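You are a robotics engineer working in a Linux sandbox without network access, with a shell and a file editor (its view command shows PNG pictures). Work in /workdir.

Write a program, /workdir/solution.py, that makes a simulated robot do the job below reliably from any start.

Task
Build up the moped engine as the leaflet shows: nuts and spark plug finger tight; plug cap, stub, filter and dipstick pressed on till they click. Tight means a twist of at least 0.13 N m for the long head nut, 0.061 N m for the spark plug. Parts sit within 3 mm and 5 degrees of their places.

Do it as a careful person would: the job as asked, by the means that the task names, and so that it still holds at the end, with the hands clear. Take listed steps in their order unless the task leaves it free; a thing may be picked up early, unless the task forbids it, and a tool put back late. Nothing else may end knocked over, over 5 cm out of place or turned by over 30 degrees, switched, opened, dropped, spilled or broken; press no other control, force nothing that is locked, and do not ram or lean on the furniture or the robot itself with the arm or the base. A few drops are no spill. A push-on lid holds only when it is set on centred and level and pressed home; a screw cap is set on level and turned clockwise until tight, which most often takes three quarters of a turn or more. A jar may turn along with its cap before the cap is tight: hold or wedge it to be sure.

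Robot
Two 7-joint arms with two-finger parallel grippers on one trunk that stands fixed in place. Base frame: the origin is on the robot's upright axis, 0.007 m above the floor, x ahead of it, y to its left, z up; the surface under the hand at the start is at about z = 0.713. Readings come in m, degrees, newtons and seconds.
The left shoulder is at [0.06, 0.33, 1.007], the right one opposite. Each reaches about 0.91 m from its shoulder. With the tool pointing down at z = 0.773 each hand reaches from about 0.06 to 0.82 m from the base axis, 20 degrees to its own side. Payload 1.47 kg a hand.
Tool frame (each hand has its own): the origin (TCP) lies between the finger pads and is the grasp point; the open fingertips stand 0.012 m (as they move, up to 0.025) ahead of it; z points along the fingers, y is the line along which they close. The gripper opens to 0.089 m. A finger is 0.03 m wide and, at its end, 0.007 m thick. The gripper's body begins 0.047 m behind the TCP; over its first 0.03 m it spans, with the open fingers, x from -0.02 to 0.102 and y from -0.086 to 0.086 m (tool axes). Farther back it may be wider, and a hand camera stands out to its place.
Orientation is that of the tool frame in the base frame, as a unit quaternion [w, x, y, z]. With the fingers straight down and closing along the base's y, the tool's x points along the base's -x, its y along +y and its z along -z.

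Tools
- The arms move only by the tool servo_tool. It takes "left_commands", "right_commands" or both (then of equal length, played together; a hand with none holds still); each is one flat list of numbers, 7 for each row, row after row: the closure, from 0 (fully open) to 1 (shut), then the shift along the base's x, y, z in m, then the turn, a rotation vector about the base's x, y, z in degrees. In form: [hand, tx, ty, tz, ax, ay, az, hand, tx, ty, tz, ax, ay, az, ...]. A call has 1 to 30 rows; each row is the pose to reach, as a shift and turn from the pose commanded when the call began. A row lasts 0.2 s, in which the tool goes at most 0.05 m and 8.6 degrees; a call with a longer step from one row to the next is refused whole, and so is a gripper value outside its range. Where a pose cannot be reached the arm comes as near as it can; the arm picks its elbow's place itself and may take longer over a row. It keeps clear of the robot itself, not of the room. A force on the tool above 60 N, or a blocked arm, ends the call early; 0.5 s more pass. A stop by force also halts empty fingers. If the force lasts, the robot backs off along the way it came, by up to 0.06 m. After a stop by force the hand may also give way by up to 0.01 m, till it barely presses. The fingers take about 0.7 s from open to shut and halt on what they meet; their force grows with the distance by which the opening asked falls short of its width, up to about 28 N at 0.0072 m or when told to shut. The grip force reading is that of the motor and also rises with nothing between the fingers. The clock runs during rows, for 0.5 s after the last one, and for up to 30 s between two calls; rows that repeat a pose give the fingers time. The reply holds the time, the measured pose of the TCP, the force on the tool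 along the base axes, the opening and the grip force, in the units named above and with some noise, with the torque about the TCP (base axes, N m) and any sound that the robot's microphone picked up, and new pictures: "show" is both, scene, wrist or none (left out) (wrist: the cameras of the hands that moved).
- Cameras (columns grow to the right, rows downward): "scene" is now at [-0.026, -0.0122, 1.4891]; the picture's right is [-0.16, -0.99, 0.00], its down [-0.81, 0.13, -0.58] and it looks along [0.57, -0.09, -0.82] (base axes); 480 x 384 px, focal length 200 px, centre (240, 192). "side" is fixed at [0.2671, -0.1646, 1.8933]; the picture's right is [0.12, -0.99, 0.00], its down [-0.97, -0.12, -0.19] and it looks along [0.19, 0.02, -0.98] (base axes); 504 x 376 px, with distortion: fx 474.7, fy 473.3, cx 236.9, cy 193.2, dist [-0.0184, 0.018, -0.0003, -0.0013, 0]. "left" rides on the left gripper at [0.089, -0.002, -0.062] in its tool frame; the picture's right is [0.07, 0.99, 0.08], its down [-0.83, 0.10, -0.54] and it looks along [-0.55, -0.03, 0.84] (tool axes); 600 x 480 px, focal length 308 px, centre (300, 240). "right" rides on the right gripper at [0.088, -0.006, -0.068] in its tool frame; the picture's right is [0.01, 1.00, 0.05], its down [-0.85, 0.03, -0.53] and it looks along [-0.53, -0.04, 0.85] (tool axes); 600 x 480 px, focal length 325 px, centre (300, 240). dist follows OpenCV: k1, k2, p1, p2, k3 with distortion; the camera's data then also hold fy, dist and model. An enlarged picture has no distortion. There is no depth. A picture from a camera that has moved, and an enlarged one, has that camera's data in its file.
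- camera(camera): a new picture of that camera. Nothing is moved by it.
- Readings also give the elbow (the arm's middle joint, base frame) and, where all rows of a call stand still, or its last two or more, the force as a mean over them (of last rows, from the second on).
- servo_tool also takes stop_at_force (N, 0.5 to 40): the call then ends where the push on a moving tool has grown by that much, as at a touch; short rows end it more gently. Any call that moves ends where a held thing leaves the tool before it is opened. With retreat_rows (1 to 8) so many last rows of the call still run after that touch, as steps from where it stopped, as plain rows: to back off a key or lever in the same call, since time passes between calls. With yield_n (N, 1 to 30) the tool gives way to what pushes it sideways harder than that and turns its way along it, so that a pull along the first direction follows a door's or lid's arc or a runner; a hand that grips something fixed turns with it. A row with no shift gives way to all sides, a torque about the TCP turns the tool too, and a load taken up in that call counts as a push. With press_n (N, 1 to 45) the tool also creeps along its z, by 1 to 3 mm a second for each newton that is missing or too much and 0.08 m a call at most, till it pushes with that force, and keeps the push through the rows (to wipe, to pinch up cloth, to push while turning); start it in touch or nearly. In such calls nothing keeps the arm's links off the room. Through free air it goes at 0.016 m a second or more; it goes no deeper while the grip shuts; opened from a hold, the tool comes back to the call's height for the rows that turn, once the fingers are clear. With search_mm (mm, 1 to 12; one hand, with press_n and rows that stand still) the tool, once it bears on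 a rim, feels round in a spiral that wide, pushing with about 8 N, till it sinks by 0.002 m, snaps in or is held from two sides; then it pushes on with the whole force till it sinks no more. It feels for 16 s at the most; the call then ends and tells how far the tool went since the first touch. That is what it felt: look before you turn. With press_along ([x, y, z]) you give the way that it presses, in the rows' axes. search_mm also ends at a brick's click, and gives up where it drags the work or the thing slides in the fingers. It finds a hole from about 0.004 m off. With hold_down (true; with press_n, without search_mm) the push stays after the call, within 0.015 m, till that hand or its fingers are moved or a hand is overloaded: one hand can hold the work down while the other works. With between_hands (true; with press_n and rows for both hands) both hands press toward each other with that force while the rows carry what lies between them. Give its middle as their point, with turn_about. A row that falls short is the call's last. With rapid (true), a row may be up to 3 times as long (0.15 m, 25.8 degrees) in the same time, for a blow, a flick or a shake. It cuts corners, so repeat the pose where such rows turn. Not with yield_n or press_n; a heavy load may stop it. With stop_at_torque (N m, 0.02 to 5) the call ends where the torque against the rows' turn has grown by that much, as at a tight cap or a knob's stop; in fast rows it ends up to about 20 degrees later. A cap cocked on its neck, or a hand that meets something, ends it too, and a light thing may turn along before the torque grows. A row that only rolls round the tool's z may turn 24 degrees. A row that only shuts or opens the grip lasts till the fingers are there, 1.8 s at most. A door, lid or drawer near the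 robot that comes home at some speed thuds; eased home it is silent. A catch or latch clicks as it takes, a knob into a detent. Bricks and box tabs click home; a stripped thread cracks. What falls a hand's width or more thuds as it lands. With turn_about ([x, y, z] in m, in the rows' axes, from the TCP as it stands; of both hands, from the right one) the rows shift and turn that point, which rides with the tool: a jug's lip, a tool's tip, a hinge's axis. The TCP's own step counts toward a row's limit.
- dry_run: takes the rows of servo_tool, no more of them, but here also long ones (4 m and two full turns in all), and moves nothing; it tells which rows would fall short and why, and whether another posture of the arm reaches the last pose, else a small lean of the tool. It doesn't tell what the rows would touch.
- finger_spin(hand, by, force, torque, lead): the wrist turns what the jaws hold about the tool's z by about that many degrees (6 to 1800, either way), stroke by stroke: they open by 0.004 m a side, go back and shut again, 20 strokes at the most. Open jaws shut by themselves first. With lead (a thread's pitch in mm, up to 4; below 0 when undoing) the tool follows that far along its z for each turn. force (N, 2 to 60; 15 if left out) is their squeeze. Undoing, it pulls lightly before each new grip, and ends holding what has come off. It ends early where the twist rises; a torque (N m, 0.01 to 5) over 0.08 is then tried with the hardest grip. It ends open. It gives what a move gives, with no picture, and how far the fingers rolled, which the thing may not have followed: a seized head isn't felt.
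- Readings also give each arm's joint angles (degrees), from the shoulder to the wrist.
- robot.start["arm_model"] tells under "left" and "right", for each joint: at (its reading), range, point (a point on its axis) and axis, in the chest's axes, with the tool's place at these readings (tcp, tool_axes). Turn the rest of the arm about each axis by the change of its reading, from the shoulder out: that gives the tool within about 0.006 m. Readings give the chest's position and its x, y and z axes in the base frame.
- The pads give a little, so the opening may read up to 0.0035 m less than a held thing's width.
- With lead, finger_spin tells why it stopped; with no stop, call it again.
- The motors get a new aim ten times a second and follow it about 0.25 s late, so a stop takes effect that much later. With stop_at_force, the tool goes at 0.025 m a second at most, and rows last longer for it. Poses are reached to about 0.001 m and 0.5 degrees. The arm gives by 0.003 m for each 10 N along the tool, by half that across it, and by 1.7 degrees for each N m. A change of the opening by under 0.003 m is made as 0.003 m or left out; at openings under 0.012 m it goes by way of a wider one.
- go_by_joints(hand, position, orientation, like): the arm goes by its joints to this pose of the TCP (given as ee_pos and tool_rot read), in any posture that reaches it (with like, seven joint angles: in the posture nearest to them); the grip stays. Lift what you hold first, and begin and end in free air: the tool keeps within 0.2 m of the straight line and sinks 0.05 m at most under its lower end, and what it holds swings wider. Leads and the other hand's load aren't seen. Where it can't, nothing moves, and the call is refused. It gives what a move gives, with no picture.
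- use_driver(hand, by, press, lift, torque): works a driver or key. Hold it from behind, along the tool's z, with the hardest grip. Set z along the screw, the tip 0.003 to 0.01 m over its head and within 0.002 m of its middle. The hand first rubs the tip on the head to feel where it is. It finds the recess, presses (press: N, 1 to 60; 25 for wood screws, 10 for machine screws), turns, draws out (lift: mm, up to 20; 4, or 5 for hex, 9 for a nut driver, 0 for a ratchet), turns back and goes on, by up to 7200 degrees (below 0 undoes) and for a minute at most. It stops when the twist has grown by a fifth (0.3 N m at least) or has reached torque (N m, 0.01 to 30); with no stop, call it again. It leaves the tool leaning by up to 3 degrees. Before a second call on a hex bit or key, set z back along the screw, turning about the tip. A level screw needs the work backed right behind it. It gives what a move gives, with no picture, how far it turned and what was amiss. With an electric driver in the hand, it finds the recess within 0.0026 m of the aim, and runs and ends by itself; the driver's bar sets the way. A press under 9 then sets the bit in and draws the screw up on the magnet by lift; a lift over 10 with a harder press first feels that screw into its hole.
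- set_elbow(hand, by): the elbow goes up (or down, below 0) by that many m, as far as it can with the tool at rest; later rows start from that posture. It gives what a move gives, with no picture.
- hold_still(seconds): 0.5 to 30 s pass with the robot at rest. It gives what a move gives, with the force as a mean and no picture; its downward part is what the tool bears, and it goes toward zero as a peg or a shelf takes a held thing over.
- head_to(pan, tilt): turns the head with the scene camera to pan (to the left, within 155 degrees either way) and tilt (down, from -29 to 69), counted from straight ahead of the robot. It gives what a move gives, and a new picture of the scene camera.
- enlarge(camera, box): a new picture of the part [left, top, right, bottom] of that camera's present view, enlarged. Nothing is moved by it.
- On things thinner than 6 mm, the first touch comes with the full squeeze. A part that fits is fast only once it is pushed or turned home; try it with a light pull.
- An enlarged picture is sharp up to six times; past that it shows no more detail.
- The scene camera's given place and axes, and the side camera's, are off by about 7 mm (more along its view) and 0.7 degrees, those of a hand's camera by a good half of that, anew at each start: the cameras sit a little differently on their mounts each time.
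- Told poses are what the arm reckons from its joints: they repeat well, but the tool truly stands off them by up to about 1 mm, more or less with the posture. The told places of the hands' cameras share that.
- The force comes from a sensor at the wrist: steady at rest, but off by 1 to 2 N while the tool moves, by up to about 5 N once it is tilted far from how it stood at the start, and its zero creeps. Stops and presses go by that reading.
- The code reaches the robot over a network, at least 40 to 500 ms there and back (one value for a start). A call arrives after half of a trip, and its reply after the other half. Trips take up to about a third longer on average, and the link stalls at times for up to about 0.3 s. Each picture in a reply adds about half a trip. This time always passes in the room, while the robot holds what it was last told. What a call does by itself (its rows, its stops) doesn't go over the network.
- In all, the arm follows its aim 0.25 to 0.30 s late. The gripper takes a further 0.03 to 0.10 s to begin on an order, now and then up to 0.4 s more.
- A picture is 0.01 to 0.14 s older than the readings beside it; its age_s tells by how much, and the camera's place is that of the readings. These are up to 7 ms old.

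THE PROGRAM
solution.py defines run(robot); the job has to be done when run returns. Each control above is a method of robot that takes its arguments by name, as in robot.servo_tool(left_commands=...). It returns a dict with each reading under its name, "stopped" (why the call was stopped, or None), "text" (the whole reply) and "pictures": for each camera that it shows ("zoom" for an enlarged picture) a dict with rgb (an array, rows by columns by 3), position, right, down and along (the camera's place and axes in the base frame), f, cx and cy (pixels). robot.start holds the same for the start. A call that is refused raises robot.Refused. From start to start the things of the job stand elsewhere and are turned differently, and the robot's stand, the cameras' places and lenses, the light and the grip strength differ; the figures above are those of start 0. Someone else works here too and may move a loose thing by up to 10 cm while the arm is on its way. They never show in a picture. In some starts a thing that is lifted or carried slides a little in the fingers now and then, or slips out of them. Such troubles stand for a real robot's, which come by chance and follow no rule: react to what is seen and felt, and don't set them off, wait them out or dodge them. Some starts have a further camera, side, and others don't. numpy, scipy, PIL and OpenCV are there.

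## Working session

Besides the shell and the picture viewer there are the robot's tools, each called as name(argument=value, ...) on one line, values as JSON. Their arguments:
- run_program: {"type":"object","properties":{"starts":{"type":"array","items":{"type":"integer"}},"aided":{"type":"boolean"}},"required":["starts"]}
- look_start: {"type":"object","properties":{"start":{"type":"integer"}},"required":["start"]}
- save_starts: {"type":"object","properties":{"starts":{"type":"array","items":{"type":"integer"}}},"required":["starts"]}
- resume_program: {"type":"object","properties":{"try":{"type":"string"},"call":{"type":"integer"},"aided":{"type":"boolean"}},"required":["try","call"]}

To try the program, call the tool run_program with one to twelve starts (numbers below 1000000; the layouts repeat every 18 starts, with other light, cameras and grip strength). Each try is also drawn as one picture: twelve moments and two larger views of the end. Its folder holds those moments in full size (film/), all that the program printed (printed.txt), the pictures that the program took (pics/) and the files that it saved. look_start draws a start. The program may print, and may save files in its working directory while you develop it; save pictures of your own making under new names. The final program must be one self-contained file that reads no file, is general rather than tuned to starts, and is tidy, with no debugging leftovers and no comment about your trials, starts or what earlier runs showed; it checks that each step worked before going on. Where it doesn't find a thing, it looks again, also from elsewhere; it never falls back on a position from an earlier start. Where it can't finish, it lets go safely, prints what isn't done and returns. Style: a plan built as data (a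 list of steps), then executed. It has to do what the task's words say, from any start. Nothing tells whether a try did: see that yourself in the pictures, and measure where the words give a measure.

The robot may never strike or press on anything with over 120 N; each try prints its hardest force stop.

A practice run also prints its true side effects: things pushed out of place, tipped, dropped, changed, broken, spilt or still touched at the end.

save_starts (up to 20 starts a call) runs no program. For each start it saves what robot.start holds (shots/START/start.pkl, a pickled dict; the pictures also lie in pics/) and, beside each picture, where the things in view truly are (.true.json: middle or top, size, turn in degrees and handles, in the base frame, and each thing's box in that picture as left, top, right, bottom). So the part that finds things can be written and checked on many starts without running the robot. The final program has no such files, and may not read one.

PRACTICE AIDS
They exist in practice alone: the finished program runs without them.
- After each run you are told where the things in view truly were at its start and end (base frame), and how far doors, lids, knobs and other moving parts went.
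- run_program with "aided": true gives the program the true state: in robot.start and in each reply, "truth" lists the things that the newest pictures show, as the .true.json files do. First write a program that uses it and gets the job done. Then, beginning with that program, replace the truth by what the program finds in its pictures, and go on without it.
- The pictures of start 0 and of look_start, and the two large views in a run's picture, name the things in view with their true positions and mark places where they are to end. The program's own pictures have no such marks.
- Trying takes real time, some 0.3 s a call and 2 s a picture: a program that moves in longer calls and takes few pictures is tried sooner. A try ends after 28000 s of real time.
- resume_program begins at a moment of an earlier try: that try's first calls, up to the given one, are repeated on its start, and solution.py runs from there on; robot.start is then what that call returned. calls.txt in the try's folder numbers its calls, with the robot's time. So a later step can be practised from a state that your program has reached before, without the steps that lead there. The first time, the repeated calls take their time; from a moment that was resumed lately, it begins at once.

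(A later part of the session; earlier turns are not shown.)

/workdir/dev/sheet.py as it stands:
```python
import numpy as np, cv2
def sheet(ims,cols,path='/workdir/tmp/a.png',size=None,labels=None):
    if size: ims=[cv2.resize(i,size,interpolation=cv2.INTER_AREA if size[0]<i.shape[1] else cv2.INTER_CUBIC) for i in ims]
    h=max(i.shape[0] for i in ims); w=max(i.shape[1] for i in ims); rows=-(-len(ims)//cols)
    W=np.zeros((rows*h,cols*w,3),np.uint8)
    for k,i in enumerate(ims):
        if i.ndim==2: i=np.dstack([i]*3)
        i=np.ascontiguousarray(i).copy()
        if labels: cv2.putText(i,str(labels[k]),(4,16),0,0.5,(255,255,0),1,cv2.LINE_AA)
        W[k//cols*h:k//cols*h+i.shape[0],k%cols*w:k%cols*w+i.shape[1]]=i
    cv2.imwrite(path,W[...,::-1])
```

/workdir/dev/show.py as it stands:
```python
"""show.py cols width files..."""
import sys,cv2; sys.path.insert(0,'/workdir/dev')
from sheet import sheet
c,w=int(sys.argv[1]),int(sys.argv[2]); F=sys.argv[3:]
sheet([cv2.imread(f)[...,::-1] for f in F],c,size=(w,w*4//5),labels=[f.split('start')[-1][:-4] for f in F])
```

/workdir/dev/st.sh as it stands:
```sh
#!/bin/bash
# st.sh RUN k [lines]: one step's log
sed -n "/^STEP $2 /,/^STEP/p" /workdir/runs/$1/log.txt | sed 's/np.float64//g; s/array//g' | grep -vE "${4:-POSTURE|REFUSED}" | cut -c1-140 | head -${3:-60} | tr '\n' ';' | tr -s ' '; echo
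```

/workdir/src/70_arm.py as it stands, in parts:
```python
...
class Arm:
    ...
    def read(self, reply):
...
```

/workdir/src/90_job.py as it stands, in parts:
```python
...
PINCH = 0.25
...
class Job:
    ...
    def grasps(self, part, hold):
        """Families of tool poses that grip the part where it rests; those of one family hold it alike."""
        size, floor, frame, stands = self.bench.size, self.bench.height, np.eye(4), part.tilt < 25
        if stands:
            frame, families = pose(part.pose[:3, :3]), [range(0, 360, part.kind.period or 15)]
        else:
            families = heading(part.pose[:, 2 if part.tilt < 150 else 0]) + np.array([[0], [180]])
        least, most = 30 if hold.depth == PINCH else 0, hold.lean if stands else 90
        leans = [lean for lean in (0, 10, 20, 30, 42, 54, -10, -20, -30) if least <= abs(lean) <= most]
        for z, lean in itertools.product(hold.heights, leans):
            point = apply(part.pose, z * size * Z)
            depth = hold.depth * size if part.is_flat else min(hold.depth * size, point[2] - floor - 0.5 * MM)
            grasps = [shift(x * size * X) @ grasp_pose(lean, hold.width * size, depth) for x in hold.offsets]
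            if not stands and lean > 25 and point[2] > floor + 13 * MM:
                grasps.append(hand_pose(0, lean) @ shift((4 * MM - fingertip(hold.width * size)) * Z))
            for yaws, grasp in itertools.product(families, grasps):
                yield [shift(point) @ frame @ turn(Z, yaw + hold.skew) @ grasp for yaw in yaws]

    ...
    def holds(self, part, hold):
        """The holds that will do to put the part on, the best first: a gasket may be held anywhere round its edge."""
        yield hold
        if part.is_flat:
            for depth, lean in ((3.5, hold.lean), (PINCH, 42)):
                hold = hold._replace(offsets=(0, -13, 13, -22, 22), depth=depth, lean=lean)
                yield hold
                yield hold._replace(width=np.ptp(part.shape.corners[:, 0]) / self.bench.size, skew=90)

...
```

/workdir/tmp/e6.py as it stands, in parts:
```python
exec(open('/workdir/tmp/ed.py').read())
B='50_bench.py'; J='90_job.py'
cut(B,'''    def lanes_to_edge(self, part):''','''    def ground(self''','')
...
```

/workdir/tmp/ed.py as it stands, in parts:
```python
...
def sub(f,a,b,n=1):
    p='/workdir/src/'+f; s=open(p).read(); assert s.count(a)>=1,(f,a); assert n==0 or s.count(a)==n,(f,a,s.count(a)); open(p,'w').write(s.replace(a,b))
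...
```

```bash
cd /workdir && bash dev/st.sh 053_start27 2 90 | sed -E 's/plan [0-9]+ None; //g; s/n0[0-9]+_[0-9]+_//g' | cut -c500-3000;  bash dev/st.sh 053_start35 2 90 | sed -E 's/plan [0-9]+ None; //g; s/n0[0-9]+_[0-9]+_//g' | cut -c900-2000
```

```text
9 0.1] ; lies 0.2 -0.1; plan 0 ((0.57), 'right', 30, 30, ([12., -0., 13.])); hover 0.96 [ 0.8 -0.2 0.3] ; [271] row 5 (right hand): F; gripped 57.7 [ 0.7 1.4 -0.5]; DROPPED 46 [ 0.411 -0.249 0.089];Setback: dropped.; locate 0.96 [-0.3 -0.2 0. ] ; again 0.96 [-0.3 -0. -0.2] ; lies 0.3 -0.5; plan 0 ((0.58), 'right', 30, 30, ([12., 0., 13.])); hover 0.96 [-0.4 2. -0.7] ; [327] row 5 (right hand): F; gripped 57.7 [0.9 1.6 0.3]; [331] stopped (right hand): the held thing left the tool;Setback: the copper head gasket slipped out.; locate 0.03 [-0.4 -8.5 0. ] ; again 0.02 [ 10.7 -20.1 -5.2] ; lies 2.5 3.7; leads [((0.89), ([ 0.605, -0.233, 0.726])), ((0.77), ([ 0.6 , -0.233, 0.742])), ((0.21), ([ 0.488, -0.314, 0.742]))]; locate 0.94 [ 1.3 -0.2 0. ] ; again 0.90 [ 1.3 -0.2 0.5] ; lies 0.0 0.5; plan 90 ((0.99), 'right', 30, 30, ([-0., 11., 12.])); hover 0.07 [-1.5 1.3 -0. ] ;Setback: the copper head gasket has been moved.; locate 0.95 [0.7 1.1 0. ] ; again 0.95 [0.7 1.2 0.1] ; lies 0.2 -0.0; plan 90 ((0.93), 'right', 30, 30, ([-0., 11., 12.])); hover 0.93 [-1.4 -0.2 0.4] ; [370] row 6 (right hand): F; gripped 63.6 [ 1.1 -0.6 -0.4]; [375] stopped (right hand): the held thing left the tool;Setback: the copper head gasket slipped out.; locate 0.00 [-8.2 -8.2 0. ] ; again 0.00 [-19.7 -19.7 0. ] ; lies 0.1 0.0; leads [((0.89), ([ 0.781, -0.138, 0.726])), ((0.88), ([ 0.78 , -0.138, 0.733])), ((0.39), ([ 0.774, -0.145, 0.742]))]; locate 0.95 [-0.4 1.3 0. ] ; again 0.95 [-0.3 1.3 0.2] ; lies 0.3 -0.1; plan 0 ((0.58), 'right', 30,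 30, ([10., -0., 13.])); hover 0.95 [-0.2 -0.1 0.6] ; gripped 57.7 [ 0.8 0.5 -0.6]; [410] row 5 (right hand): the held thing left the tool;Setback: the copper head gasket slipped out.; locate 0.36 [ 5.5 -4.7 0. ] ; again 0.95 [ 4. -4.6 -15. ] ; lies 0.1 0.5; plan 0 ((0.63), 'right', 30, 30, ([-10., -0., 13.])); hover 0.95 [ 0.1 -0.4 0.4] ; gripped 57.7 [ 0.7 0.5 -0.5]; grip 0.85 [ 0.5 -0.3 0.4] [ 0.2 -0.1 -0.2]; engine 0.79 [ 0.4 -0.2 0.5] ; low 0.0 felt [0.2 0.3 0.2];
 0.1] ; [305] row 2 (right hand): F; gripped 57.5 [0.2 0.1 3.7]; [309] stopped (right hand): the held thing left the tool | heard: thud;Setback: the copper head gasket slipped out.; locate 0.00 [ 1.9 -7.5 0. ] ; again 0.00 [ 3. -7.6 -10.4] ; lies 2.2 -0.3; leads [((0.72), ([0.584, 0.409, 0.722])), ((0.71), ([0.57 , 0.389, 0.738])), ((0.22), ([0.273, 0.166, 0.722]))]; locate 0.95 [1.5 0.4 0. ] ; again 0.95 [1.6 0.4 0.5] ; lies 0.2 0.4; plan 0 ((0.66), 'left', 30, 30, ([-13., 0., 12.])); hover 0.94 [0.3 0.2 0. ] ; [344] row 5 (left hand): F; gripped 57.5 [ 0.7 -0.3 0.3]; grip 0.87 [-1. -0.1 1. ] [-0.2 0.8 -0.5]; engine 0.75 [0.2 0.3 1. ] ; low -1.0 felt [ 0.2 -0.6 -0.7]; grip 0.75 [-0.3 0.1 0.1] [-0.1 0.1 0. ]; engine 0.77 [ 0.8 0.2 -0.4] ; after 0.90 [ 0.3 -0.9 -0.5] 0.9; [362] row 30 (right hand): F; eased [0.5 0.3 0.7]; engine 0.80 [ 1. 0.4 -0.1] ; after 0.82 [ 0.1 -0.9 -1.6] 0.5;DONE;
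```

```bash
cd /workdir && cat > tmp/e7.py <<'EOF'
exec(open('/workdir/tmp/ed.py').read())
B='50_bench.py'; J='90_job.py'
sub(J,'((3.5, hold.lean), (PINCH, 42)):','((3.5, hold.lean), (PINCH, 42), (PINCH, 30)):')
sub(J,'least, most = 30 if hold.depth == PINCH else 0,','least, most = hold.lean if hold.depth == PINCH else 0,')
EOF
python tmp/e7.py; python dev/build.py; cp -r src tmp/src_053; python dev/build.py dev/m_first.py; sed -n '/^def steps/,$p' dev/harness.py | head -30; cat dev/sum.sh
```

```text
2001 lines 103814 bytes
def steps(job, upto=99):
    for k in range(len(job.bench.mounted), min(upto, len(PLAN))):
        print(f"STEP {k} {PLAN[k].kind.name} call {DEV['n']} t {DEV['t']} real {time.time() - DEV['t0']:.0f}", flush=True)
        try: job.persist(job.fit, PLAN[k])
        except Trouble as ex:
            print('TROUBLE', ex, [f.name for f in traceback.extract_tb(ex.__traceback__)]); return False
        except Exception:
            print('CRASH', traceback.format_exc()); return False
        save_state(job, k + 1)
    for arm in (job.last, job.last.other): arm.park()
    print('DONE', DEV['n'], DEV['t'])
    return True
import fcntl, ctypes, os
cv2.setNumThreads(1)
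def _gate(first, last):
    f0, f1 = getattr(Bench, first), getattr(Job, last)
    def a(*args):
        if not DEV.get('lock'): DEV['lock'] = open(f'/tmp/gate{os.getpid() // 7 % 3}', 'w'); fcntl.flock(DEV['lock'], fcntl.LOCK_EX)
        return f0(*args)
    def b(*args):
        try: return f1(*args)
        finally: View.blurred_edges.cache_clear(); ctypes.CDLL('libc.so.6').malloc_trim(0); DEV.get('lock') and DEV.pop('lock').close()
    setattr(Bench, first, a); setattr(Job, last, b)
_gate('find_engine', 'survey')
#!/bin/bash
# sum.sh NNN: setbacks per step
for d in /workdir/runs/$1_*; do echo -n "${d##*start}: "; grep -E "^STEP|^Setback|^TROUBLE|^CRASH|^DONE|aside|drag " $d/log.txt | sed -E 's/^STEP ([0-9]+).*/\1/; s/Setback: (the )?/!/; s/ +aside.*/aside/; s/ +drag .*/drag/' | uniq -c | sed -E 's/^ +1 //; s/^ +([0-9]+) /\1x/' | tr '\n' ' ' | sed -E 's/([0-9]+ )+([0-9]+ )/\2/g'; echo; done
```

run_program(starts=[121,122,123,124,125,126,127,128,129,130])

```text
start 121: the program ran to its end; ended at 1926 s after 707 calls; force stops 0; side effects: none; picture: runs/054_start121/film.png
truly, at the start (base frame, m): base gasket middle [0.372, 0.223, 0.734], turned 50.0 degrees; finned cylinder barrel middle [0.678, 0.012, 0.75], turned -70.0 degrees; copper head gasket middle [0.362, 0.117, 0.734], turned 79.0 degrees; cylinder head middle [0.563, 0.297, 0.733], turned -51.0 degrees; thick washer middle [0.428, -0.157, 0.735], turned -114.0 degrees; thick washer middle [0.43, -0.201, 0.735], turned 87.0 degrees; thick washer middle [0.434, -0.245, 0.735], turned 113.0 degrees; thick washer middle [0.435, -0.291, 0.735], turned 89.0 degrees; long head nut middle [0.533, 0.157, 0.724], turned 10.0 degrees; long head nut middle [0.372, 0.003, 0.724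], turned -59.0 degrees; long head nut middle [0.58, -0.123, 0.724], turned -127.0 degrees; long head nut middle [0.495, -0.163, 0.724], turned 138.0 degrees; spark plug middle [0.704, -0.1, 0.726], turned -67.0 degrees; spark plug cap middle [0.428, -0.027, 0.728], turned 131.0 degrees; intake stub middle [0.615, -0.414, 0.732], turned -46.0 degrees; air filter middle [0.526, -0.45, 0.74], turned -2.0 degrees
truly, at the end (base frame, m): base gasket middle [0.552, 0.059, 0.815], turned 96.0 degrees; finned cylinder barrel middle [0.552, 0.058, 0.847], turned -85.0 degrees; copper head gasket middle [0.552, 0.058, 0.88], turned 95.0 degrees; cylinder head middle [0.552, 0.057, 0.896], turned -85.0 degrees; thick washer middle [0.57, 0.083, 0.904], turned 135.0 degrees; long head nut middle [0.57, 0.084, 0.918], turned 144.0 degrees; long head nut middle [0.532, 0.034, 0.918], turned -15.0 degrees; long head nut middle [0.528, 0.08, 0.918], turned 154.0 degrees; long head nut middle [0.574, 0.038, 0.918], turned -28.0 degrees; spark plug middle [0.552, 0.057, 0.922], turned 84.0 degrees; spark plug cap middle [0.552, 0.057, 0.958], turned -70.0 degrees; intake stub middle [0.559, -0.024, 0.809], turned -50.0 degrees; air filter middle [0.559, -0.024, 0.836], turned -15.0 degrees; oil dipstick middle [0.564, -0.076, 0.799], turned -69.0 degrees

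start 122: the program ran to its end; ended at 2082 s after 669 calls; force stops 0; side effects: none; picture: runs/054_start122/film.png
truly, at the start (base frame, m): base gasket middle [0.443, 0.157, 0.728], turned 63.0 degrees; finned cylinder barrel middle [0.384, 0.432, 0.744], turned -21.0 degrees; copper head gasket middle [0.467, 0.254, 0.728], turned 80.0 degrees; cylinder head middle [0.545, 0.335, 0.727], turned -7.0 degrees; thick washer middle [0.402, -0.2, 0.729], turned 96.0 degrees; thick washer middle [0.393, -0.245, 0.729], turned 67.0 degrees; thick washer middle [0.382, -0.289, 0.729], turned -122.0 degrees; thick washer middle [0.373, -0.336, 0.729], turned 94.0 degrees; long head nut middle [0.47, -0.285, 0.718], turned 136.0 degrees; long head nut middle [0.434, -0.323, 0.718], turned 175.0 degrees; long head nut middle [0.395, -0.067, 0.718], turned 17.0 degrees; long head nut middle [0.461, -0.209, 0.718], turned -136.0 degrees; spark plug middle [0.744, -0.413, 0.72], turned 104.0 degrees; spark plug cap middle [0.56, -0.371, 0.721], turned -83.0 degrees; intake stub middle [0.615, -0.088, 0.731], turned -172.0 degrees; air filter middle [0.452, -0.417, 0.734], turned -77.0 degrees
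truly, at the end (base frame, m): base gasket middle [0.546, 0.049, 0.813], turned 94.0 degrees; finned cylinder barrel middle [0.546, 0.049, 0.847], turned 93.0 degrees; copper head gasket middle [0.546, 0.049, 0.881], turned 93.0 degrees; cylinder head middle [0.546, 0.049, 0.898], turned -87.0 degrees; thick washer middle [0.521, 0.072, 0.906], turned 103.0 degrees; thick washer middle [0.569, 0.026, 0.906], turned 114.0 degrees; thick washer middle [0.525, 0.023, 0.906], turned -34.0 degrees; thick washer middle [0.566, 0.074, 0.906], turned 11.0 degrees; long head nut middle [0.525, 0.023, 0.921], turned 37.0 degrees; long head nut middle [0.566, 0.074, 0.921], turned 114.0 degrees; long head nut middle [0.522, 0.071, 0.921], turned 128.0 degrees; long head nut middle [0.569, 0.026, 0.921], turned -4.0 degrees; spark plug middle [0.546, 0.049, 0.925], turned -108.0 degrees; spark plug cap middle [0.546, 0.049, 0.962], turned 170.0 degrees; intake stub middle [0.551, -0.038, 0.806], turned 146.0 degrees; air filter middle [0.551, -0.038, 0.835], turned -115.0 degrees

start 123: the program ran to its end; ended at 1767 s after 633 calls; force stops 0; side effects: none; picture: runs/054_start123/film.png
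truly, at the start (base frame, m): base gasket middle [0.356, 0.233, 0.729], turned 102.0 degrees; finned cylinder barrel middle [0.486, 0.143, 0.747], turned 137.0 degrees; copper head gasket middle [0.368, 0.143, 0.729], turned -89.0 degrees; cylinder head middle [0.61, 0.269, 0.729], turned 134.0 degrees; thick washer middle [0.373, -0.265, 0.731], turned 85.0 degrees; thick washer middle [0.359, -0.31, 0.731], turned 54.0 degrees; thick washer middle [0.348, -0.356, 0.731], turned 85.0 degrees; thick washer middle [0.334, -0.4, 0.731], turned -93.0 degrees; long head nut middle [0.634, -0.353, 0.72], turned 88.0 degrees; long head nut middle [0.348, -0.077, 0.72], turned 10.0 degrees; long head nut middle [0.343, -0.143, 0.72], turned 92.0 degrees; long head nut middle [0.282, -0.354, 0.72], turned 36.0 degrees; spark plug middle [0.255, -0.455, 0.721], turned 46.0 degrees; spark plug cap middle [0.586, -0.248, 0.723], turned -98.0 degrees; intake stub middle [0.562, -0.522, 0.728], turned 51.0 degrees; air filter middle [0.659, -0.105, 0.736], turned -117.0 degrees
truly, at the end (base frame, m): base gasket middle [0.499, -0.033, 0.815], turned 86.0 degrees; finned cylinder barrel middle [0.499, -0.033, 0.85], turned -94.0 degrees; copper head gasket middle [0.499, -0.033, 0.884], turned -94.0 degrees; cylinder head middle [0.499, -0.033, 0.901], turned -94.0 degrees; long head nut middle [0.523, -0.009, 0.924], turned 25.0 degrees; long head nut middle [0.52, -0.058, 0.924], turned -63.0 degrees; long head nut middle [0.475, -0.055, 0.924], turned -87.0 degrees; long head nut middle [0.478, -0.007, 0.924], turned 62.0 degrees; spark plug middle [0.499, -0.033, 0.928], turned -103.0 degrees; spark plug cap middle [0.499, -0.033, 0.966], turned -64.0 degrees; intake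 stub middle [0.493, -0.119, 0.809], turned 92.0 degrees; air filter middle [0.493, -0.119, 0.838], turned 75.0 degrees; oil dipstick middle [0.49, -0.174, 0.799], turned -33.0 degrees; washer peg board middle [0.353, -0.333, 0.724], turned -106.0 degrees

start 124: the program crashed; ended at 22 s after 15 calls; force stops 0; side effects: none; picture: runs/054_start124/film.png
truly, at the start (base frame, m): base gasket middle [0.395, -0.255, 0.744], turned -107.0 degrees; finned cylinder barrel middle [0.362, 0.022, 0.759], turned 54.0 degrees; copper head gasket middle [0.379, -0.369, 0.744], turned 72.0 degrees; cylinder head middle [0.602, 0.297, 0.743], turned -138.0 degrees; thick washer middle [0.436, 0.299, 0.745], turned -54.0 degrees; thick washer middle [0.455, 0.261, 0.745], turned 106.0 degrees; thick washer middle [0.474, 0.22, 0.745], turned 97.0 degrees; thick washer middle [0.491, 0.182, 0.745], turned 98.0 degrees; long head nut middle [0.409, -0.091, 0.735], turned 17.0 degrees; long head nut middle [0.407, -0.163, 0.735], turned -9.0 degrees; long head nut middle [0.337, -0.17, 0.735], turned 46.0 degrees; long head nut middle [0.581, -0.256, 0.735], turned -159.0 degrees; spark plug middle [0.631, -0.287, 0.736], turned -166.0 degrees; spark plug cap middle [0.654, -0.113, 0.738], turned 109.0 degrees; intake stub middle [0.459, -0.533, 0.742], turned 83.0 degrees; air filter middle [0.623, -0.002, 0.75], turned -136.0 degrees
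truly, at the end (base frame, m): base gasket middle [0.395, -0.255, 0.744], turned -107.0 degrees; finned cylinder barrel middle [0.362, 0.022, 0.759], turned 54.0 degrees; copper head gasket middle [0.379, -0.369, 0.744], turned 72.0 degrees; cylinder head middle [0.602, 0.297, 0.743], turned -138.0 degrees; thick washer middle [0.436, 0.299, 0.745], turned -54.0 degrees; thick washer middle [0.455, 0.261, 0.745], turned 106.0 degrees; thick washer middle [0.474, 0.22, 0.745], turned 97.0 degrees; thick washer middle [0.491, 0.182, 0.745], turned 98.0 degrees; long head nut middle [0.409, -0.091, 0.735], turned 17.0 degrees; long head nut middle [0.407, -0.163, 0.735], turned -9.0 degrees; long head nut middle [0.337, -0.17, 0.735], turned 46.0 degrees; long head nut middle [0.581, -0.256, 0.735], turned -159.0 degrees; spark plug middle [0.631, -0.287, 0.736], turned -166.0 degrees; spark plug cap middle [0.654, -0.113, 0.738], turned 109.0 degrees; intake stub middle [0.459, -0.533, 0.742], turned 83.0 degrees; air filter middle [0.623, -0.002, 0.75], turned -136.0 degrees
Traceback (most recent call last):
  File "solution.py", line 2121, in run
    job = begin(robot); steps(job)
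  File "solution.py", line 2093, in begin
    job = DEV['job'] = Job(robot); job.persist(job.survey); save_state(job, 0)
                                   ~~~~~~~~~~~^^^^^^^^^^^^
  File "solution.py", line 2007, in persist
    return action(*arguments)
  File "solution.py", line 2116, in b
    try: return f1(*args)
                ~~^^^^^^^
  File "solution.py", line 1492, in survey
    arm.park()
    ~~~~~~~~^^
  File "solution.py", line 1278, in park
    self.travel(spot)
    ~~~~~~~~~~~^^^^^^
  File "solution.py", line 1271, in travel
    raise Trouble(f"the place is out of the {self.name} arm's reach")
<run_path>.Trouble: the place is out of the left arm's reach

start 125: the program ran to its end; ended at 2551 s after 805 calls; force stops 0; side effects: none; picture: runs/054_start125/film.png
truly, at the start (base frame, m): base gasket middle [0.304, 0.164, 0.738], turned 97.0 degrees; finned cylinder barrel middle [0.441, -0.262, 0.757], turned -90.0 degrees; copper head gasket middle [0.315, 0.064, 0.738], turned -82.0 degrees; cylinder head middle [0.452, 0.315, 0.739], turned 67.0 degrees; thick washer middle [0.324, -0.316, 0.741], turned -97.0 degrees; thick washer middle [0.331, -0.364, 0.741], turned -60.0 degrees; thick washer middle [0.337, -0.413, 0.741], turned 101.0 degrees; thick washer middle [0.343, -0.46, 0.741], turned -84.0 degrees; long head nut middle [0.32, -0.242, 0.729], turned -118.0 degrees; long head nut middle [0.601, -0.302, 0.729], turned -176.0 degrees; long head nut middle [0.507, -0.52, 0.729], turned -16.0 degrees; long head nut middle [0.379, -0.23, 0.729], turned 23.0 degrees; spark plug middle [0.54, 0.198, 0.763], turned -136.0 degrees; spark plug cap middle [0.501, -0.291, 0.732], turned 79.0 degrees; intake stub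 middle [0.608, -0.517, 0.737], turned -103.0 degrees; air filter middle [0.561, -0.24, 0.746], turned -13.0 degrees
truly, at the end (base frame, m): base gasket middle [0.444, -0.013, 0.828], turned 92.0 degrees; finned cylinder barrel middle [0.444, -0.013, 0.864], turned -89.0 degrees; copper head gasket middle [0.444, -0.013, 0.899], turned -89.0 degrees; cylinder head middle [0.444, -0.013, 0.917], turned -89.0 degrees; thick washer middle [0.421, 0.012, 0.925], turned 5.0 degrees; thick washer middle [0.467, 0.013, 0.925], turned 82.0 degrees; thick washer middle [0.468, -0.038, 0.925], turned -124.0 degrees; thick washer middle [0.421, -0.039, 0.925], turned -18.0 degrees; long head nut middle [0.468, -0.038, 0.941], turned 65.0 degrees; long head nut middle [0.421, 0.013, 0.941], turned -22.0 degrees; long head nut middle [0.468, 0.013, 0.941], turned 49.0 degrees; long head nut middle [0.421, -0.038, 0.941], turned 83.0 degrees; spark plug middle [0.444, -0.013, 0.946], turned -86.0 degrees; spark plug cap middle [0.444, -0.013, 0.985], turned -44.0 degrees; intake stub middle [0.445, -0.103, 0.822], turned -32.0 degrees; air filter middle [0.445, -0.103, 0.852], turned -176.0 degrees

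start 126: the program ran to its end; ended at 3831 s after 1835 calls; force stops 0; side effects: the hand isn't clear of eng head; picture: runs/054_start126/film.png
truly, at the start (base frame, m): base gasket middle [0.379, 0.221, 0.729], turned 72.0 degrees; finned cylinder barrel middle [0.395, -0.002, 0.747], turned 68.0 degrees; copper head gasket middle [0.362, 0.108, 0.729], turned -100.0 degrees; cylinder head middle [0.551, 0.169, 0.73], turned 130.0 degrees; thick washer middle [0.354, -0.354, 0.732], turned -71.0 degrees; thick washer middle [0.358, -0.401, 0.732], turned -102.0 degrees; thick washer middle [0.36, -0.449, 0.732], turned -68.0 degrees; thick washer middle [0.362, -0.497, 0.732], turned -72.0 degrees; long head nut middle [0.501, -0.26, 0.72], turned 113.0 degrees; long head nut middle [0.423, -0.149, 0.72], turned -57.0 degrees; long head nut middle [0.657, -0.553, 0.72], turned -27.0 degrees; long head nut middle [0.395, -0.22, 0.72], turned -37.0 degrees; spark plug middle [0.539, -0.504, 0.722], turned 178.0 degrees; spark plug cap middle [0.346, -0.248, 0.724], turned 56.0 degrees; intake stub middle [0.69, -0.128, 0.728], turned -50.0 degrees; air filter middle [0.626, -0.27, 0.737], turned 147.0 degrees
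truly, at the end (base frame, m): base gasket middle [0.539, -0.061, 0.818], turned 88.0 degrees; finned cylinder barrel middle [0.539, -0.061, 0.853], turned 88.0 degrees; copper head gasket middle [0.539, -0.062, 0.888], turned -92.0 degrees; cylinder head middle [0.539, -0.062, 0.906], turned 87.0 degrees; thick washer middle [0.517, -0.035, 0.914], turned 66.0 degrees; thick washer middle [0.561, -0.087, 0.914], turned -16.0 degrees; thick washer middle [0.515, -0.084, 0.914], turned 23.0 degrees; thick washer middle [0.563, -0.037, 0.914], turned 35.0 degrees; long head nut middle [0.636, -0.479, 0.757], turned 176.0 degrees; long head nut middle [0.517, -0.035, 0.93], turned -134.0 degrees; long head nut middle [0.563, -0.036, 0.93], turned 153.0 degrees; long head nut middle [0.561, -0.086, 0.93], turned 5.0 degrees; spark plug middle [0.539, -0.504, 0.722], turned 178.0 degrees; spark plug cap middle [0.346, -0.248, 0.724], turned 56.0 degrees; intake stub middle [0.69, -0.128, 0.728], turned -50.0 degrees; air filter middle [0.626, -0.27, 0.737], turned 147.0 degrees

start 127: the program ran to its end; ended at 2241 s after 736 calls; force stops 0; side effects: none; picture: runs/054_start127/film.png
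truly, at the start (base frame, m): base gasket middle [0.307, 0.076, 0.733], turned 108.0 degrees; finned cylinder barrel middle [0.43, 0.151, 0.749], turned -53.0 degrees; copper head gasket middle [0.307, 0.188, 0.733], turned 70.0 degrees; cylinder head middle [0.513, 0.287, 0.732], turned 152.0 degrees; thick washer middle [0.271, -0.206, 0.734], turned -57.0 degrees; thick washer middle [0.275, -0.253, 0.734], turned 84.0 degrees; thick washer middle [0.278, -0.3, 0.734], turned -103.0 degrees; thick washer middle [0.282, -0.348, 0.734], turned -70.0 degrees; long head nut middle [0.561, -0.231, 0.722], turned 142.0 degrees; long head nut middle [0.314, -0.019, 0.722], turned 25.0 degrees; long head nut middle [0.605, -0.21, 0.722], turned 96.0 degrees; long head nut middle [0.537, -0.176, 0.722], turned -124.0 degrees; spark plug middle [0.573, -0.009, 0.724], turned 72.0 degrees; spark plug cap middle [0.55, 0.094, 0.726], turned -102.0 degrees; intake stub middle [0.244, -0.037, 0.73], turned 101.0 degrees; air filter middle [0.581, -0.101, 0.739], turned 18.0 degrees
truly, at the end (base frame, m): base gasket middle [0.429, 0.034, 0.82], turned 90.0 degrees; finned cylinder barrel middle [0.428, 0.034, 0.855], turned -90.0 degrees; copper head gasket middle [0.429, 0.034, 0.89], turned 91.0 degrees; cylinder head middle [0.429, 0.034, 0.908], turned 91.0 degrees; thick washer middle [0.451, 0.009, 0.916], turned -24.0 degrees; thick washer middle [0.405, 0.058, 0.916], turned 99.0 degrees; thick washer middle [0.405, 0.008, 0.916], turned 51.0 degrees; thick washer middle [0.451, 0.059, 0.916], turned 83.0 degrees; long head nut middle [0.405, 0.008, 0.932], turned 135.0 degrees; long head nut middle [0.404, 0.058, 0.932], turned 140.0 degrees; long head nut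 middle [0.451, 0.009, 0.932], turned -100.0 degrees; long head nut middle [0.45, 0.059, 0.932], turned -71.0 degrees; spark plug middle [0.429, 0.034, 0.936], turned -111.0 degrees; spark plug cap middle [0.429, 0.034, 0.974], turned -21.0 degrees; intake stub middle [0.429, -0.056, 0.813], turned -29.0 degrees; air filter middle [0.429, -0.056, 0.843], turned 30.0 degrees

start 128: the program ran to its end; ended at 2269 s after 881 calls; force stops 0; side effects: none; picture: runs/054_start128/film.png
truly, at the start (base frame, m): base gasket middle [0.346, 0.353, 0.741], turned 95.0 degrees; finned cylinder barrel middle [0.322, 0.095, 0.758], turned 178.0 degrees; copper head gasket middle [0.321, 0.256, 0.741], turned 69.0 degrees; cylinder head middle [0.532, 0.339, 0.741], turned 13.0 degrees; thick washer middle [0.304, -0.113, 0.743], turned 89.0 degrees; thick washer middle [0.297, -0.159, 0.743], turned 83.0 degrees; thick washer middle [0.291, -0.204, 0.743], turned 65.0 degrees; thick washer middle [0.283, -0.251, 0.743], turned 107.0 degrees; long head nut middle [0.297, 0.005, 0.731], turned 103.0 degrees; long head nut middle [0.586, -0.325, 0.731], turned -122.0 degrees; long head nut middle [0.509, -0.122, 0.731], turned 58.0 degrees; long head nut middle [0.302, -0.347, 0.731], turned 58.0 degrees; spark plug middle [0.238, -0.111, 0.733], turned -16.0 degrees; spark plug cap middle [0.591, -0.071, 0.735], turned -176.0 degrees; intake stub middle [0.612, -0.26, 0.739], turned -129.0 degrees; air filter middle [0.637, 0.09, 0.748], turned -55.0 degrees
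truly, at the end (base frame, m): base gasket middle [0.484, 0.117, 0.826], turned 84.0 degrees; finned cylinder barrel middle [0.484, 0.117, 0.86], turned -96.0 degrees; copper head gasket middle [0.483, 0.118, 0.895], turned 84.0 degrees; cylinder head middle [0.483, 0.118, 0.911], turned -96.0 degrees; thick washer middle [0.503, 0.091, 0.919], turned 115.0 degrees; thick washer middle [0.463, 0.144, 0.919], turned 82.0 degrees; thick washer middle [0.508, 0.14, 0.919], turned 118.0 degrees; thick washer middle [0.458, 0.096, 0.919], turned 29.0 degrees; long head nut middle [0.458, 0.096, 0.935], turned -101.0 degrees; long head nut middle [0.463, 0.144, 0.935], turned 19.0 degrees; long head nut middle [0.503, 0.091, 0.935], turned -47.0 degrees; long head nut middle [0.508, 0.14, 0.935], turned 165.0 degrees; spark plug middle [0.483, 0.118, 0.939], turned 29.0 degrees; spark plug cap middle [0.483, 0.118, 0.976], turned -96.0 degrees; intake stub middle [0.474, 0.031, 0.82], turned -151.0 degrees; air filter middle [0.474, 0.031, 0.849], turned 72.0 degrees

start 129: the program ran to its end; ended at 2004 s after 672 calls; force stops 0; side effects: none; picture: runs/054_start129/film.png
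truly, at the start (base frame, m): base gasket middle [0.287, 0.458, 0.73], turned 93.0 degrees; finned cylinder barrel middle [0.439, 0.485, 0.748], turned 66.0 degrees; copper head gasket middle [0.311, 0.35, 0.73], turned -78.0 degrees; cylinder head middle [0.55, 0.489, 0.731], turned -174.0 degrees; thick washer middle [0.354, -0.11, 0.733], turned 106.0 degrees; thick washer middle [0.358, -0.155, 0.733], turned -90.0 degrees; thick washer middle [0.365, -0.201, 0.733], turned -71.0 degrees; thick washer middle [0.369, -0.248, 0.733], turned 78.0 degrees; long head nut middle [0.599, 0.206, 0.721], turned 38.0 degrees; long head nut middle [0.744, -0.059, 0.721], turned 135.0 degrees; long head nut middle [0.34, 0.037, 0.721], turned -45.0 degrees; long head nut middle [0.296, 0.246, 0.721], turned -44.0 degrees; spark plug middle [0.26, -0.035, 0.723], turned -126.0 degrees; spark plug cap middle [0.523, -0.012, 0.725], turned -153.0 degrees; intake stub middle [0.629, -0.073, 0.729], turned 24.0 degrees; air filter middle [0.569, 0.077, 0.738], turned -65.0 degrees
truly, at the end (base frame, m): base gasket middle [0.468, 0.226, 0.817], turned -88.0 degrees; finned cylinder barrel middle [0.468, 0.226, 0.851], turned 92.0 degrees; copper head gasket middle [0.468, 0.225, 0.885], turned 92.0 degrees; cylinder head middle [0.468, 0.225, 0.902], turned -88.0 degrees; thick washer middle [0.489, 0.25, 0.91], turned -165.0 degrees; thick washer middle [0.491, 0.201, 0.91], turned -80.0 degrees; thick washer middle [0.446, 0.2, 0.91], turned 9.0 degrees; thick washer middle [0.444, 0.248, 0.91], turned -52.0 degrees; long head nut middle [0.444, 0.249, 0.926], turned 160.0 degrees; long head nut middle [0.491, 0.202, 0.926], turned -168.0 degrees; long head nut middle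 [0.446, 0.2, 0.926], turned -161.0 degrees; long head nut middle [0.489, 0.251, 0.926], turned -56.0 degrees; spark plug middle [0.468, 0.225, 0.929], turned -92.0 degrees; spark plug cap middle [0.468, 0.225, 0.967], turned -89.0 degrees; intake stub middle [0.47, 0.138, 0.81], turned 42.0 degrees; air filter middle [0.47, 0.138, 0.839], turned -117.0 degrees

start 130: the program ran to its end; ended at 2077 s after 726 calls; force stops 0; side effects: none; picture: runs/054_start130/film.png
truly, at the start (base frame, m): base gasket middle [0.452, -0.048, 0.735], turned 82.0 degrees; finned cylinder barrel middle [0.459, 0.064, 0.75], turned -119.0 degrees; copper head gasket middle [0.451, -0.157, 0.735], turned -81.0 degrees; cylinder head middle [0.648, 0.425, 0.734], turned -110.0 degrees; thick washer middle [0.445, 0.316, 0.736], turned 94.0 degrees; thick washer middle [0.436, 0.274, 0.736], turned 98.0 degrees; thick washer middle [0.427, 0.233, 0.736], turned -94.0 degrees; thick washer middle [0.42, 0.189, 0.736], turned 63.0 degrees; long head nut middle [0.728, -0.098, 0.725], turned -142.0 degrees; long head nut middle [0.525, -0.163, 0.725], turned -88.0 degrees; long head nut middle [0.667, -0.348, 0.725], turned 21.0 degrees; long head nut middle [0.745, -0.185, 0.725], turned -55.0 degrees; spark plug middle [0.46, -0.327, 0.727], turned 135.0 degrees; spark plug cap middle [0.586, -0.323, 0.729], turned -174.0 degrees; intake stub middle [0.666, -0.138, 0.733], turned 69.0 degrees; air filter middle [0.705, 0.111, 0.741], turned -93.0 degrees
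truly, at the end (base frame, m): base gasket middle [0.595, 0.103, 0.814], turned 96.0 degrees; finned cylinder barrel middle [0.594, 0.104, 0.845], turned -84.0 degrees; copper head gasket middle [0.594, 0.104, 0.877], turned -84.0 degrees; cylinder head middle [0.594, 0.104, 0.892], turned -84.0 degrees; long head nut middle [0.571, 0.124, 0.914], turned 83.0 degrees; long head nut middle [0.576, 0.079, 0.914], turned -22.0 degrees; long head nut middle [0.617, 0.083, 0.914], turned -90.0 degrees; long head nut middle [0.612, 0.128, 0.914], turned -171.0 degrees; spark plug middle [0.594, 0.104, 0.918], turned -151.0 degrees; spark plug cap middle [0.594, 0.104, 0.952], turned -160.0 degrees; intake stub middle [0.602, 0.024, 0.808], turned 64.0 degrees; air filter middle [0.602, 0.024, 0.835], turned 91.0 degrees; oil dipstick middle [0.608, -0.027, 0.798], turned -85.0 degrees
```

```bash
cd /workdir; bash dev/sum.sh 054
```

```text
121: 8 aside 9 aside 10 aside !fingers did not get the head nut. aside 12 aside 16 DONE 707 1926.0 
122: 8 aside 9 aside 10 aside 12 aside 16 DONE 669 2081.6 
123: 1 !cylinder barrel slipped out. 9 aside 16 DONE 629 1767.1 
124: 14x!place is out of the left arm's reach. 
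125: 8 !right arm has no free way. aside 9 aside 10 aside 11 aside 15 aside 16 DONE 797 2550.5 
126: 8 aside !head nut slipped out. !no head nut is to be seen. aside !fingers did not get the head nut. 10 aside 11 14x!no head nut is to be seen. TROUBLE no head nut is to be seen ['steps', 'persist', 'fit', 'bring', 'locate'] 
127: 8 aside 9 aside 10 aside 12 aside 13 aside !plug cap slipped out. 16 DONE 730 2240.9 
128: 0 !base gasket slipped out. 9 aside 10 4x!head nut is not on its seat. 12 aside 13 aside 16 DONE 875 2269.1 
129: 8 aside 9 aside 15 aside 16 DONE 667 2003.8 
130: 2 !fingers did not get the copper head gasket. 9 aside 10 !head nut slipped out. aside 13 aside 16 DONE 720 2076.6 
```

```bash
cd /workdir && cat runs/054_start124/calls.txt | cut -c1-200 | head -5; bash dev/st.sh 054_start126 8 90 | sed -E 's/n0[0-9]+_[0-9]+_//g' | cut -c1-2200; echo; bash dev/st.sh 054_start128 10 90 | cut -c1-2600; python dev/show.py 3 500 runs/054_start124/pics/001_scene.png runs/054_start124/pics/003_scene.png  $(ls runs/054_start126/pics/*right.png | tail -13 | head -1)
```

```text
1 1.2 s head_to
2 4.9 s go_by_joints
3 6.0 s head_to
4 7.5 s head_to
5 8.8 s head_to
STEP 8 head nut call 282 t 529.1 real 611; locate 0.78 [0.8 0.3 0. ] ; plan 0 ((2.69), 'right', 10, 100, ([-5., -0., 20.])); aside 90 0 0.37 right 10; hover 0.81 [-0.6 -0.3 0.1] ; [293] row 4 (right hand): F; gripped 15.0 [-0.6 -0.3 1.4]; grip 0.89 [ 0.2 0.2 -0.3] [0.1 0.1 0.3]; [298] stopped (right hand): the held thing left the tool | heard: thud;Setback: the head nut slipped out.; locate 0.01 [-8.1 0.8 0. ] ; again 0.01 [ 11.7 -13. 7.8] ; lies 86.5 9.1; leads [((0.4), ([ 0.358, -0.142, 0.72 ])), ((0.32), ([ 0.277, -0.032, 0.72 ])), ((0.31), ([ 0.256, -0.604, 0.725]))]; locate 0.08 [7.4 2.7 0. ] ; again 0.10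 [6.8 5.9 1.8] ; lies 91.9 1.5; locate 0.12 [-7.2 -7. 0. ] ; again 0.17 [ 2.6 9.4 -3.5] ; lies 87.0 -4.7; locate 0.12 [-2.3 -7. 0. ] ; again 0.14 [ -1.7 -13. 15.6] ; lies 1.0 13.4; leads [((0.31), ([ 0.541, -0.496, 0.72 ])), ((0.2), ([ 0.386, -0.501, 0.725])), ((0.13), ([ 0.676, -0.115, 0.72 ]))]; locate 0.08 [-4.5 3.5 0. ] ; again 0.19 [ -6.1 -14.9 -0.1] ; lies 89.4 -0.4;Setback: no head nut is to be seen.; locate 0.72 [-0.3 0.7 0. ] ; again 0.66 [-0.4 0.8 -0. ] ; lies 89.6 -0.1; plan 0 ((0.98), 'right', 54, 36, ([-11., -0., 13.])); aside 90 0 0.22 left 10; hover 0.88 [0.7 0.2 0.1] ; [434] row 4 (left hand): F; gripped 4.0 [0.1 0.1 1.2];Setback: the fingers did not get the head nut.; locate 0.01 [-7. 2. 0.] ; again 0.04 [14.5 -8.5 16.5] ; lies 1.2 9.4; leads [((0.35), ([ 0.407, -0.099, 0.725])), ((0.34), ([ 0.543, -0.494, 0.72 ])), ((0.26), ([ 0.632, -0.723, 0.72 ]))]; locate 0.44 [-0.8 1.4 0. ] ; again 0.74 [-0.2 0.3 -4.6] ; lies 89.8 0.3; plan 0 ((1.03), 'right', 54, 36, ([-11., -0., 13.])); hover 0.70 [-0.5 -0.7 0. ] ; [474] row 4 (right hand): F; gripped 15.0 [ 0.3 -0.1 0.2]; grip 0.62 [0.3 0.3 0.3] [0.1 0.3 0.2]; engine 0.53 [-0. 0.5 -0.8] ; low 3.5 felt [-0.5 0.9 5.9]; grip 0.71 [0.1 0.3 0.4] [0.6 0.5 0.5]; engine 0.71 [ 0.2 0.7 -0.2] ; after 0.81 [0.1 1. 6.1] 0.1; [495] fingers rolled: 1100.0 | strokes: 7; [496] TIGHT | fingers rolled: 971.0 | strokes: 8; spun [ 0.9 0.8 -7.1]; engine 0.70 [0.6 0.8 0.1] ; after 0.80 [0.3 0.4 0.9] 0.5;STEP 9 head nut call 499 t 1084.8 real 1136;

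STEP 10 head nut call 445 t 1119.9 real 1321; n0449_092_locate 0.76 [0.8 0.5 0. ] ; plan 0 ((1.24), 'right', 30, 60, ([-9., 0., 15.])); n0452_093_hover 0.86 [ 2.5 0.8 -0.2] ; [455] row 4 (right hand): F; gripped 14.9 [-0. 0.4 0.1]; n0461_094_grip 0.39 [ 3.5 -0.1 4.5] [ 0.6 14.3 0.4]; n0462_095_engine 0.61 [-0.1 -1.8 -0.3] ; [465] row 1 (right hand): the held thing left the tool; n0472_096_engine 0.57 [ 1.2 0.4 -0.5] ; n0472_097_after 0.06 [ 0.1 -0.1 -4.9] 0.1;Setback: the head nut is not on its seat.; n0475_098_engine 0.55 [ 1.3 -0.2 -0.4] ; n0475_099_after 0.15 [ 0.1 1.3 -3.4] 0.3;Setback: the head nut is not on its seat.; n0478_100_engine 0.63 [ 1. 0.9 -0.4] ; n0478_101_after 0.07 [ 0.7 -0.4 -4.9] 0.2;Setback: the head nut is not on its seat.; n0481_102_engine 0.65 [ 1. 1.1 -0.3] ; n0481_103_after 0.06 [ 0.4 -0.2 -5.4] 0.2;Setback: the head nut is not on its seat.; n0484_104_locate 0.35 [1.5 3. 0. ] ; n0487_105_again 0.25 [12.8 -3.7 1.4] ; lies 2.8 214.1; leads [((0.51), ([0.628, 0.002, 0.732])), ((0.31), ([0.263, 0.332, 0.732])), ((0.24), ([ 0.212, -0.174, 0.732]))]; n0502_106_locate 0.68 [-1.2 -0. 0. ] ; n0507_107_again 0.49 [-1.2 0.4 4.1] ; lies 91.4 3.8; n0510_108_locate 0.31 [-7.4 4.6 0. ] ; n0513_109_again 0.27 [-11.8 5.9 -1.9] ; lies 88.6 -2.4; n0517_110_locate 0.15 [-8.4 -8.2 0. ] ; n0520_111_again 0.19 [ 9.8 13.7 -3. ] ; lies 94.8 -4.1; leads [((0.45), ([0.627, 0.001, 0.732])), ((0.22), ([ 0.237, -0.119, 0.737])), ((0.14), ([ 0.308, -0.228, 0.737]))]; n0564_112_locate 0.56 [0. 0.2 0. ] ; n0567_113_again 0.59 [0. 0.3 1.2] ; lies 90.4 1.2; plan 0 ((1.02), 'right', 54, 36, ([-11., 0., 13.])); n0571_114_hover 0.66 [-0.3 -0.5 0.1] ; [574] row 4 (right hand): F; gripped 14.9 [-0.1 -0.2 -0.9]; n0580_115_grip 0.75 [-0.2 0.3 -0.3] [ 1.3 -0.7 2.4]; n0581_116_engine 0.61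 [-0.5 -1.8 -1.8] ; [584] row 6 (right hand): F; low -0.5 felt [-0.1 -0.5 6.3]; n0585_117_grip 0.74 [ 0.1 -0.2 0.2] [1.1 0.2 2. ]; n0591_118_engine 0.55 [ 1. -0.6 -0.7] ; n0591_119_after 0.59 [0. 0.3 5.9] 0.2; [594] fingers rolled: 1070.0 | strokes: 7; [595] TIGHT | fingers rolled: 1003.0 | strokes: 8; spun [-1.7 1. -6.2]; n0598_120_engine 0.60 [ 0.6 -1.2 -0.5] ; n0598_121_after 0.56 [0.2 0.2 0.6] 0.2;STEP 11 head nut call 598 t 1535.6 real 1682;
```

View /workdir/tmp/a.png

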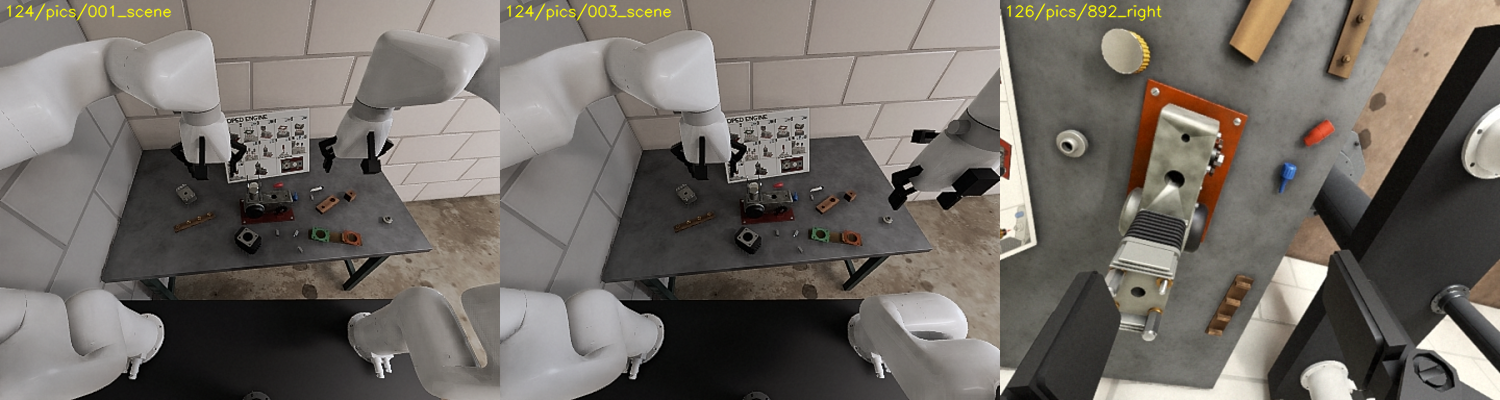

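save_starts(starts=[124])

```text
shots/124: start.pkl, pics/000_scene.true.json, pics/000_right.true.json, pics/000_left.true.json, pics/000_side.true.json
```

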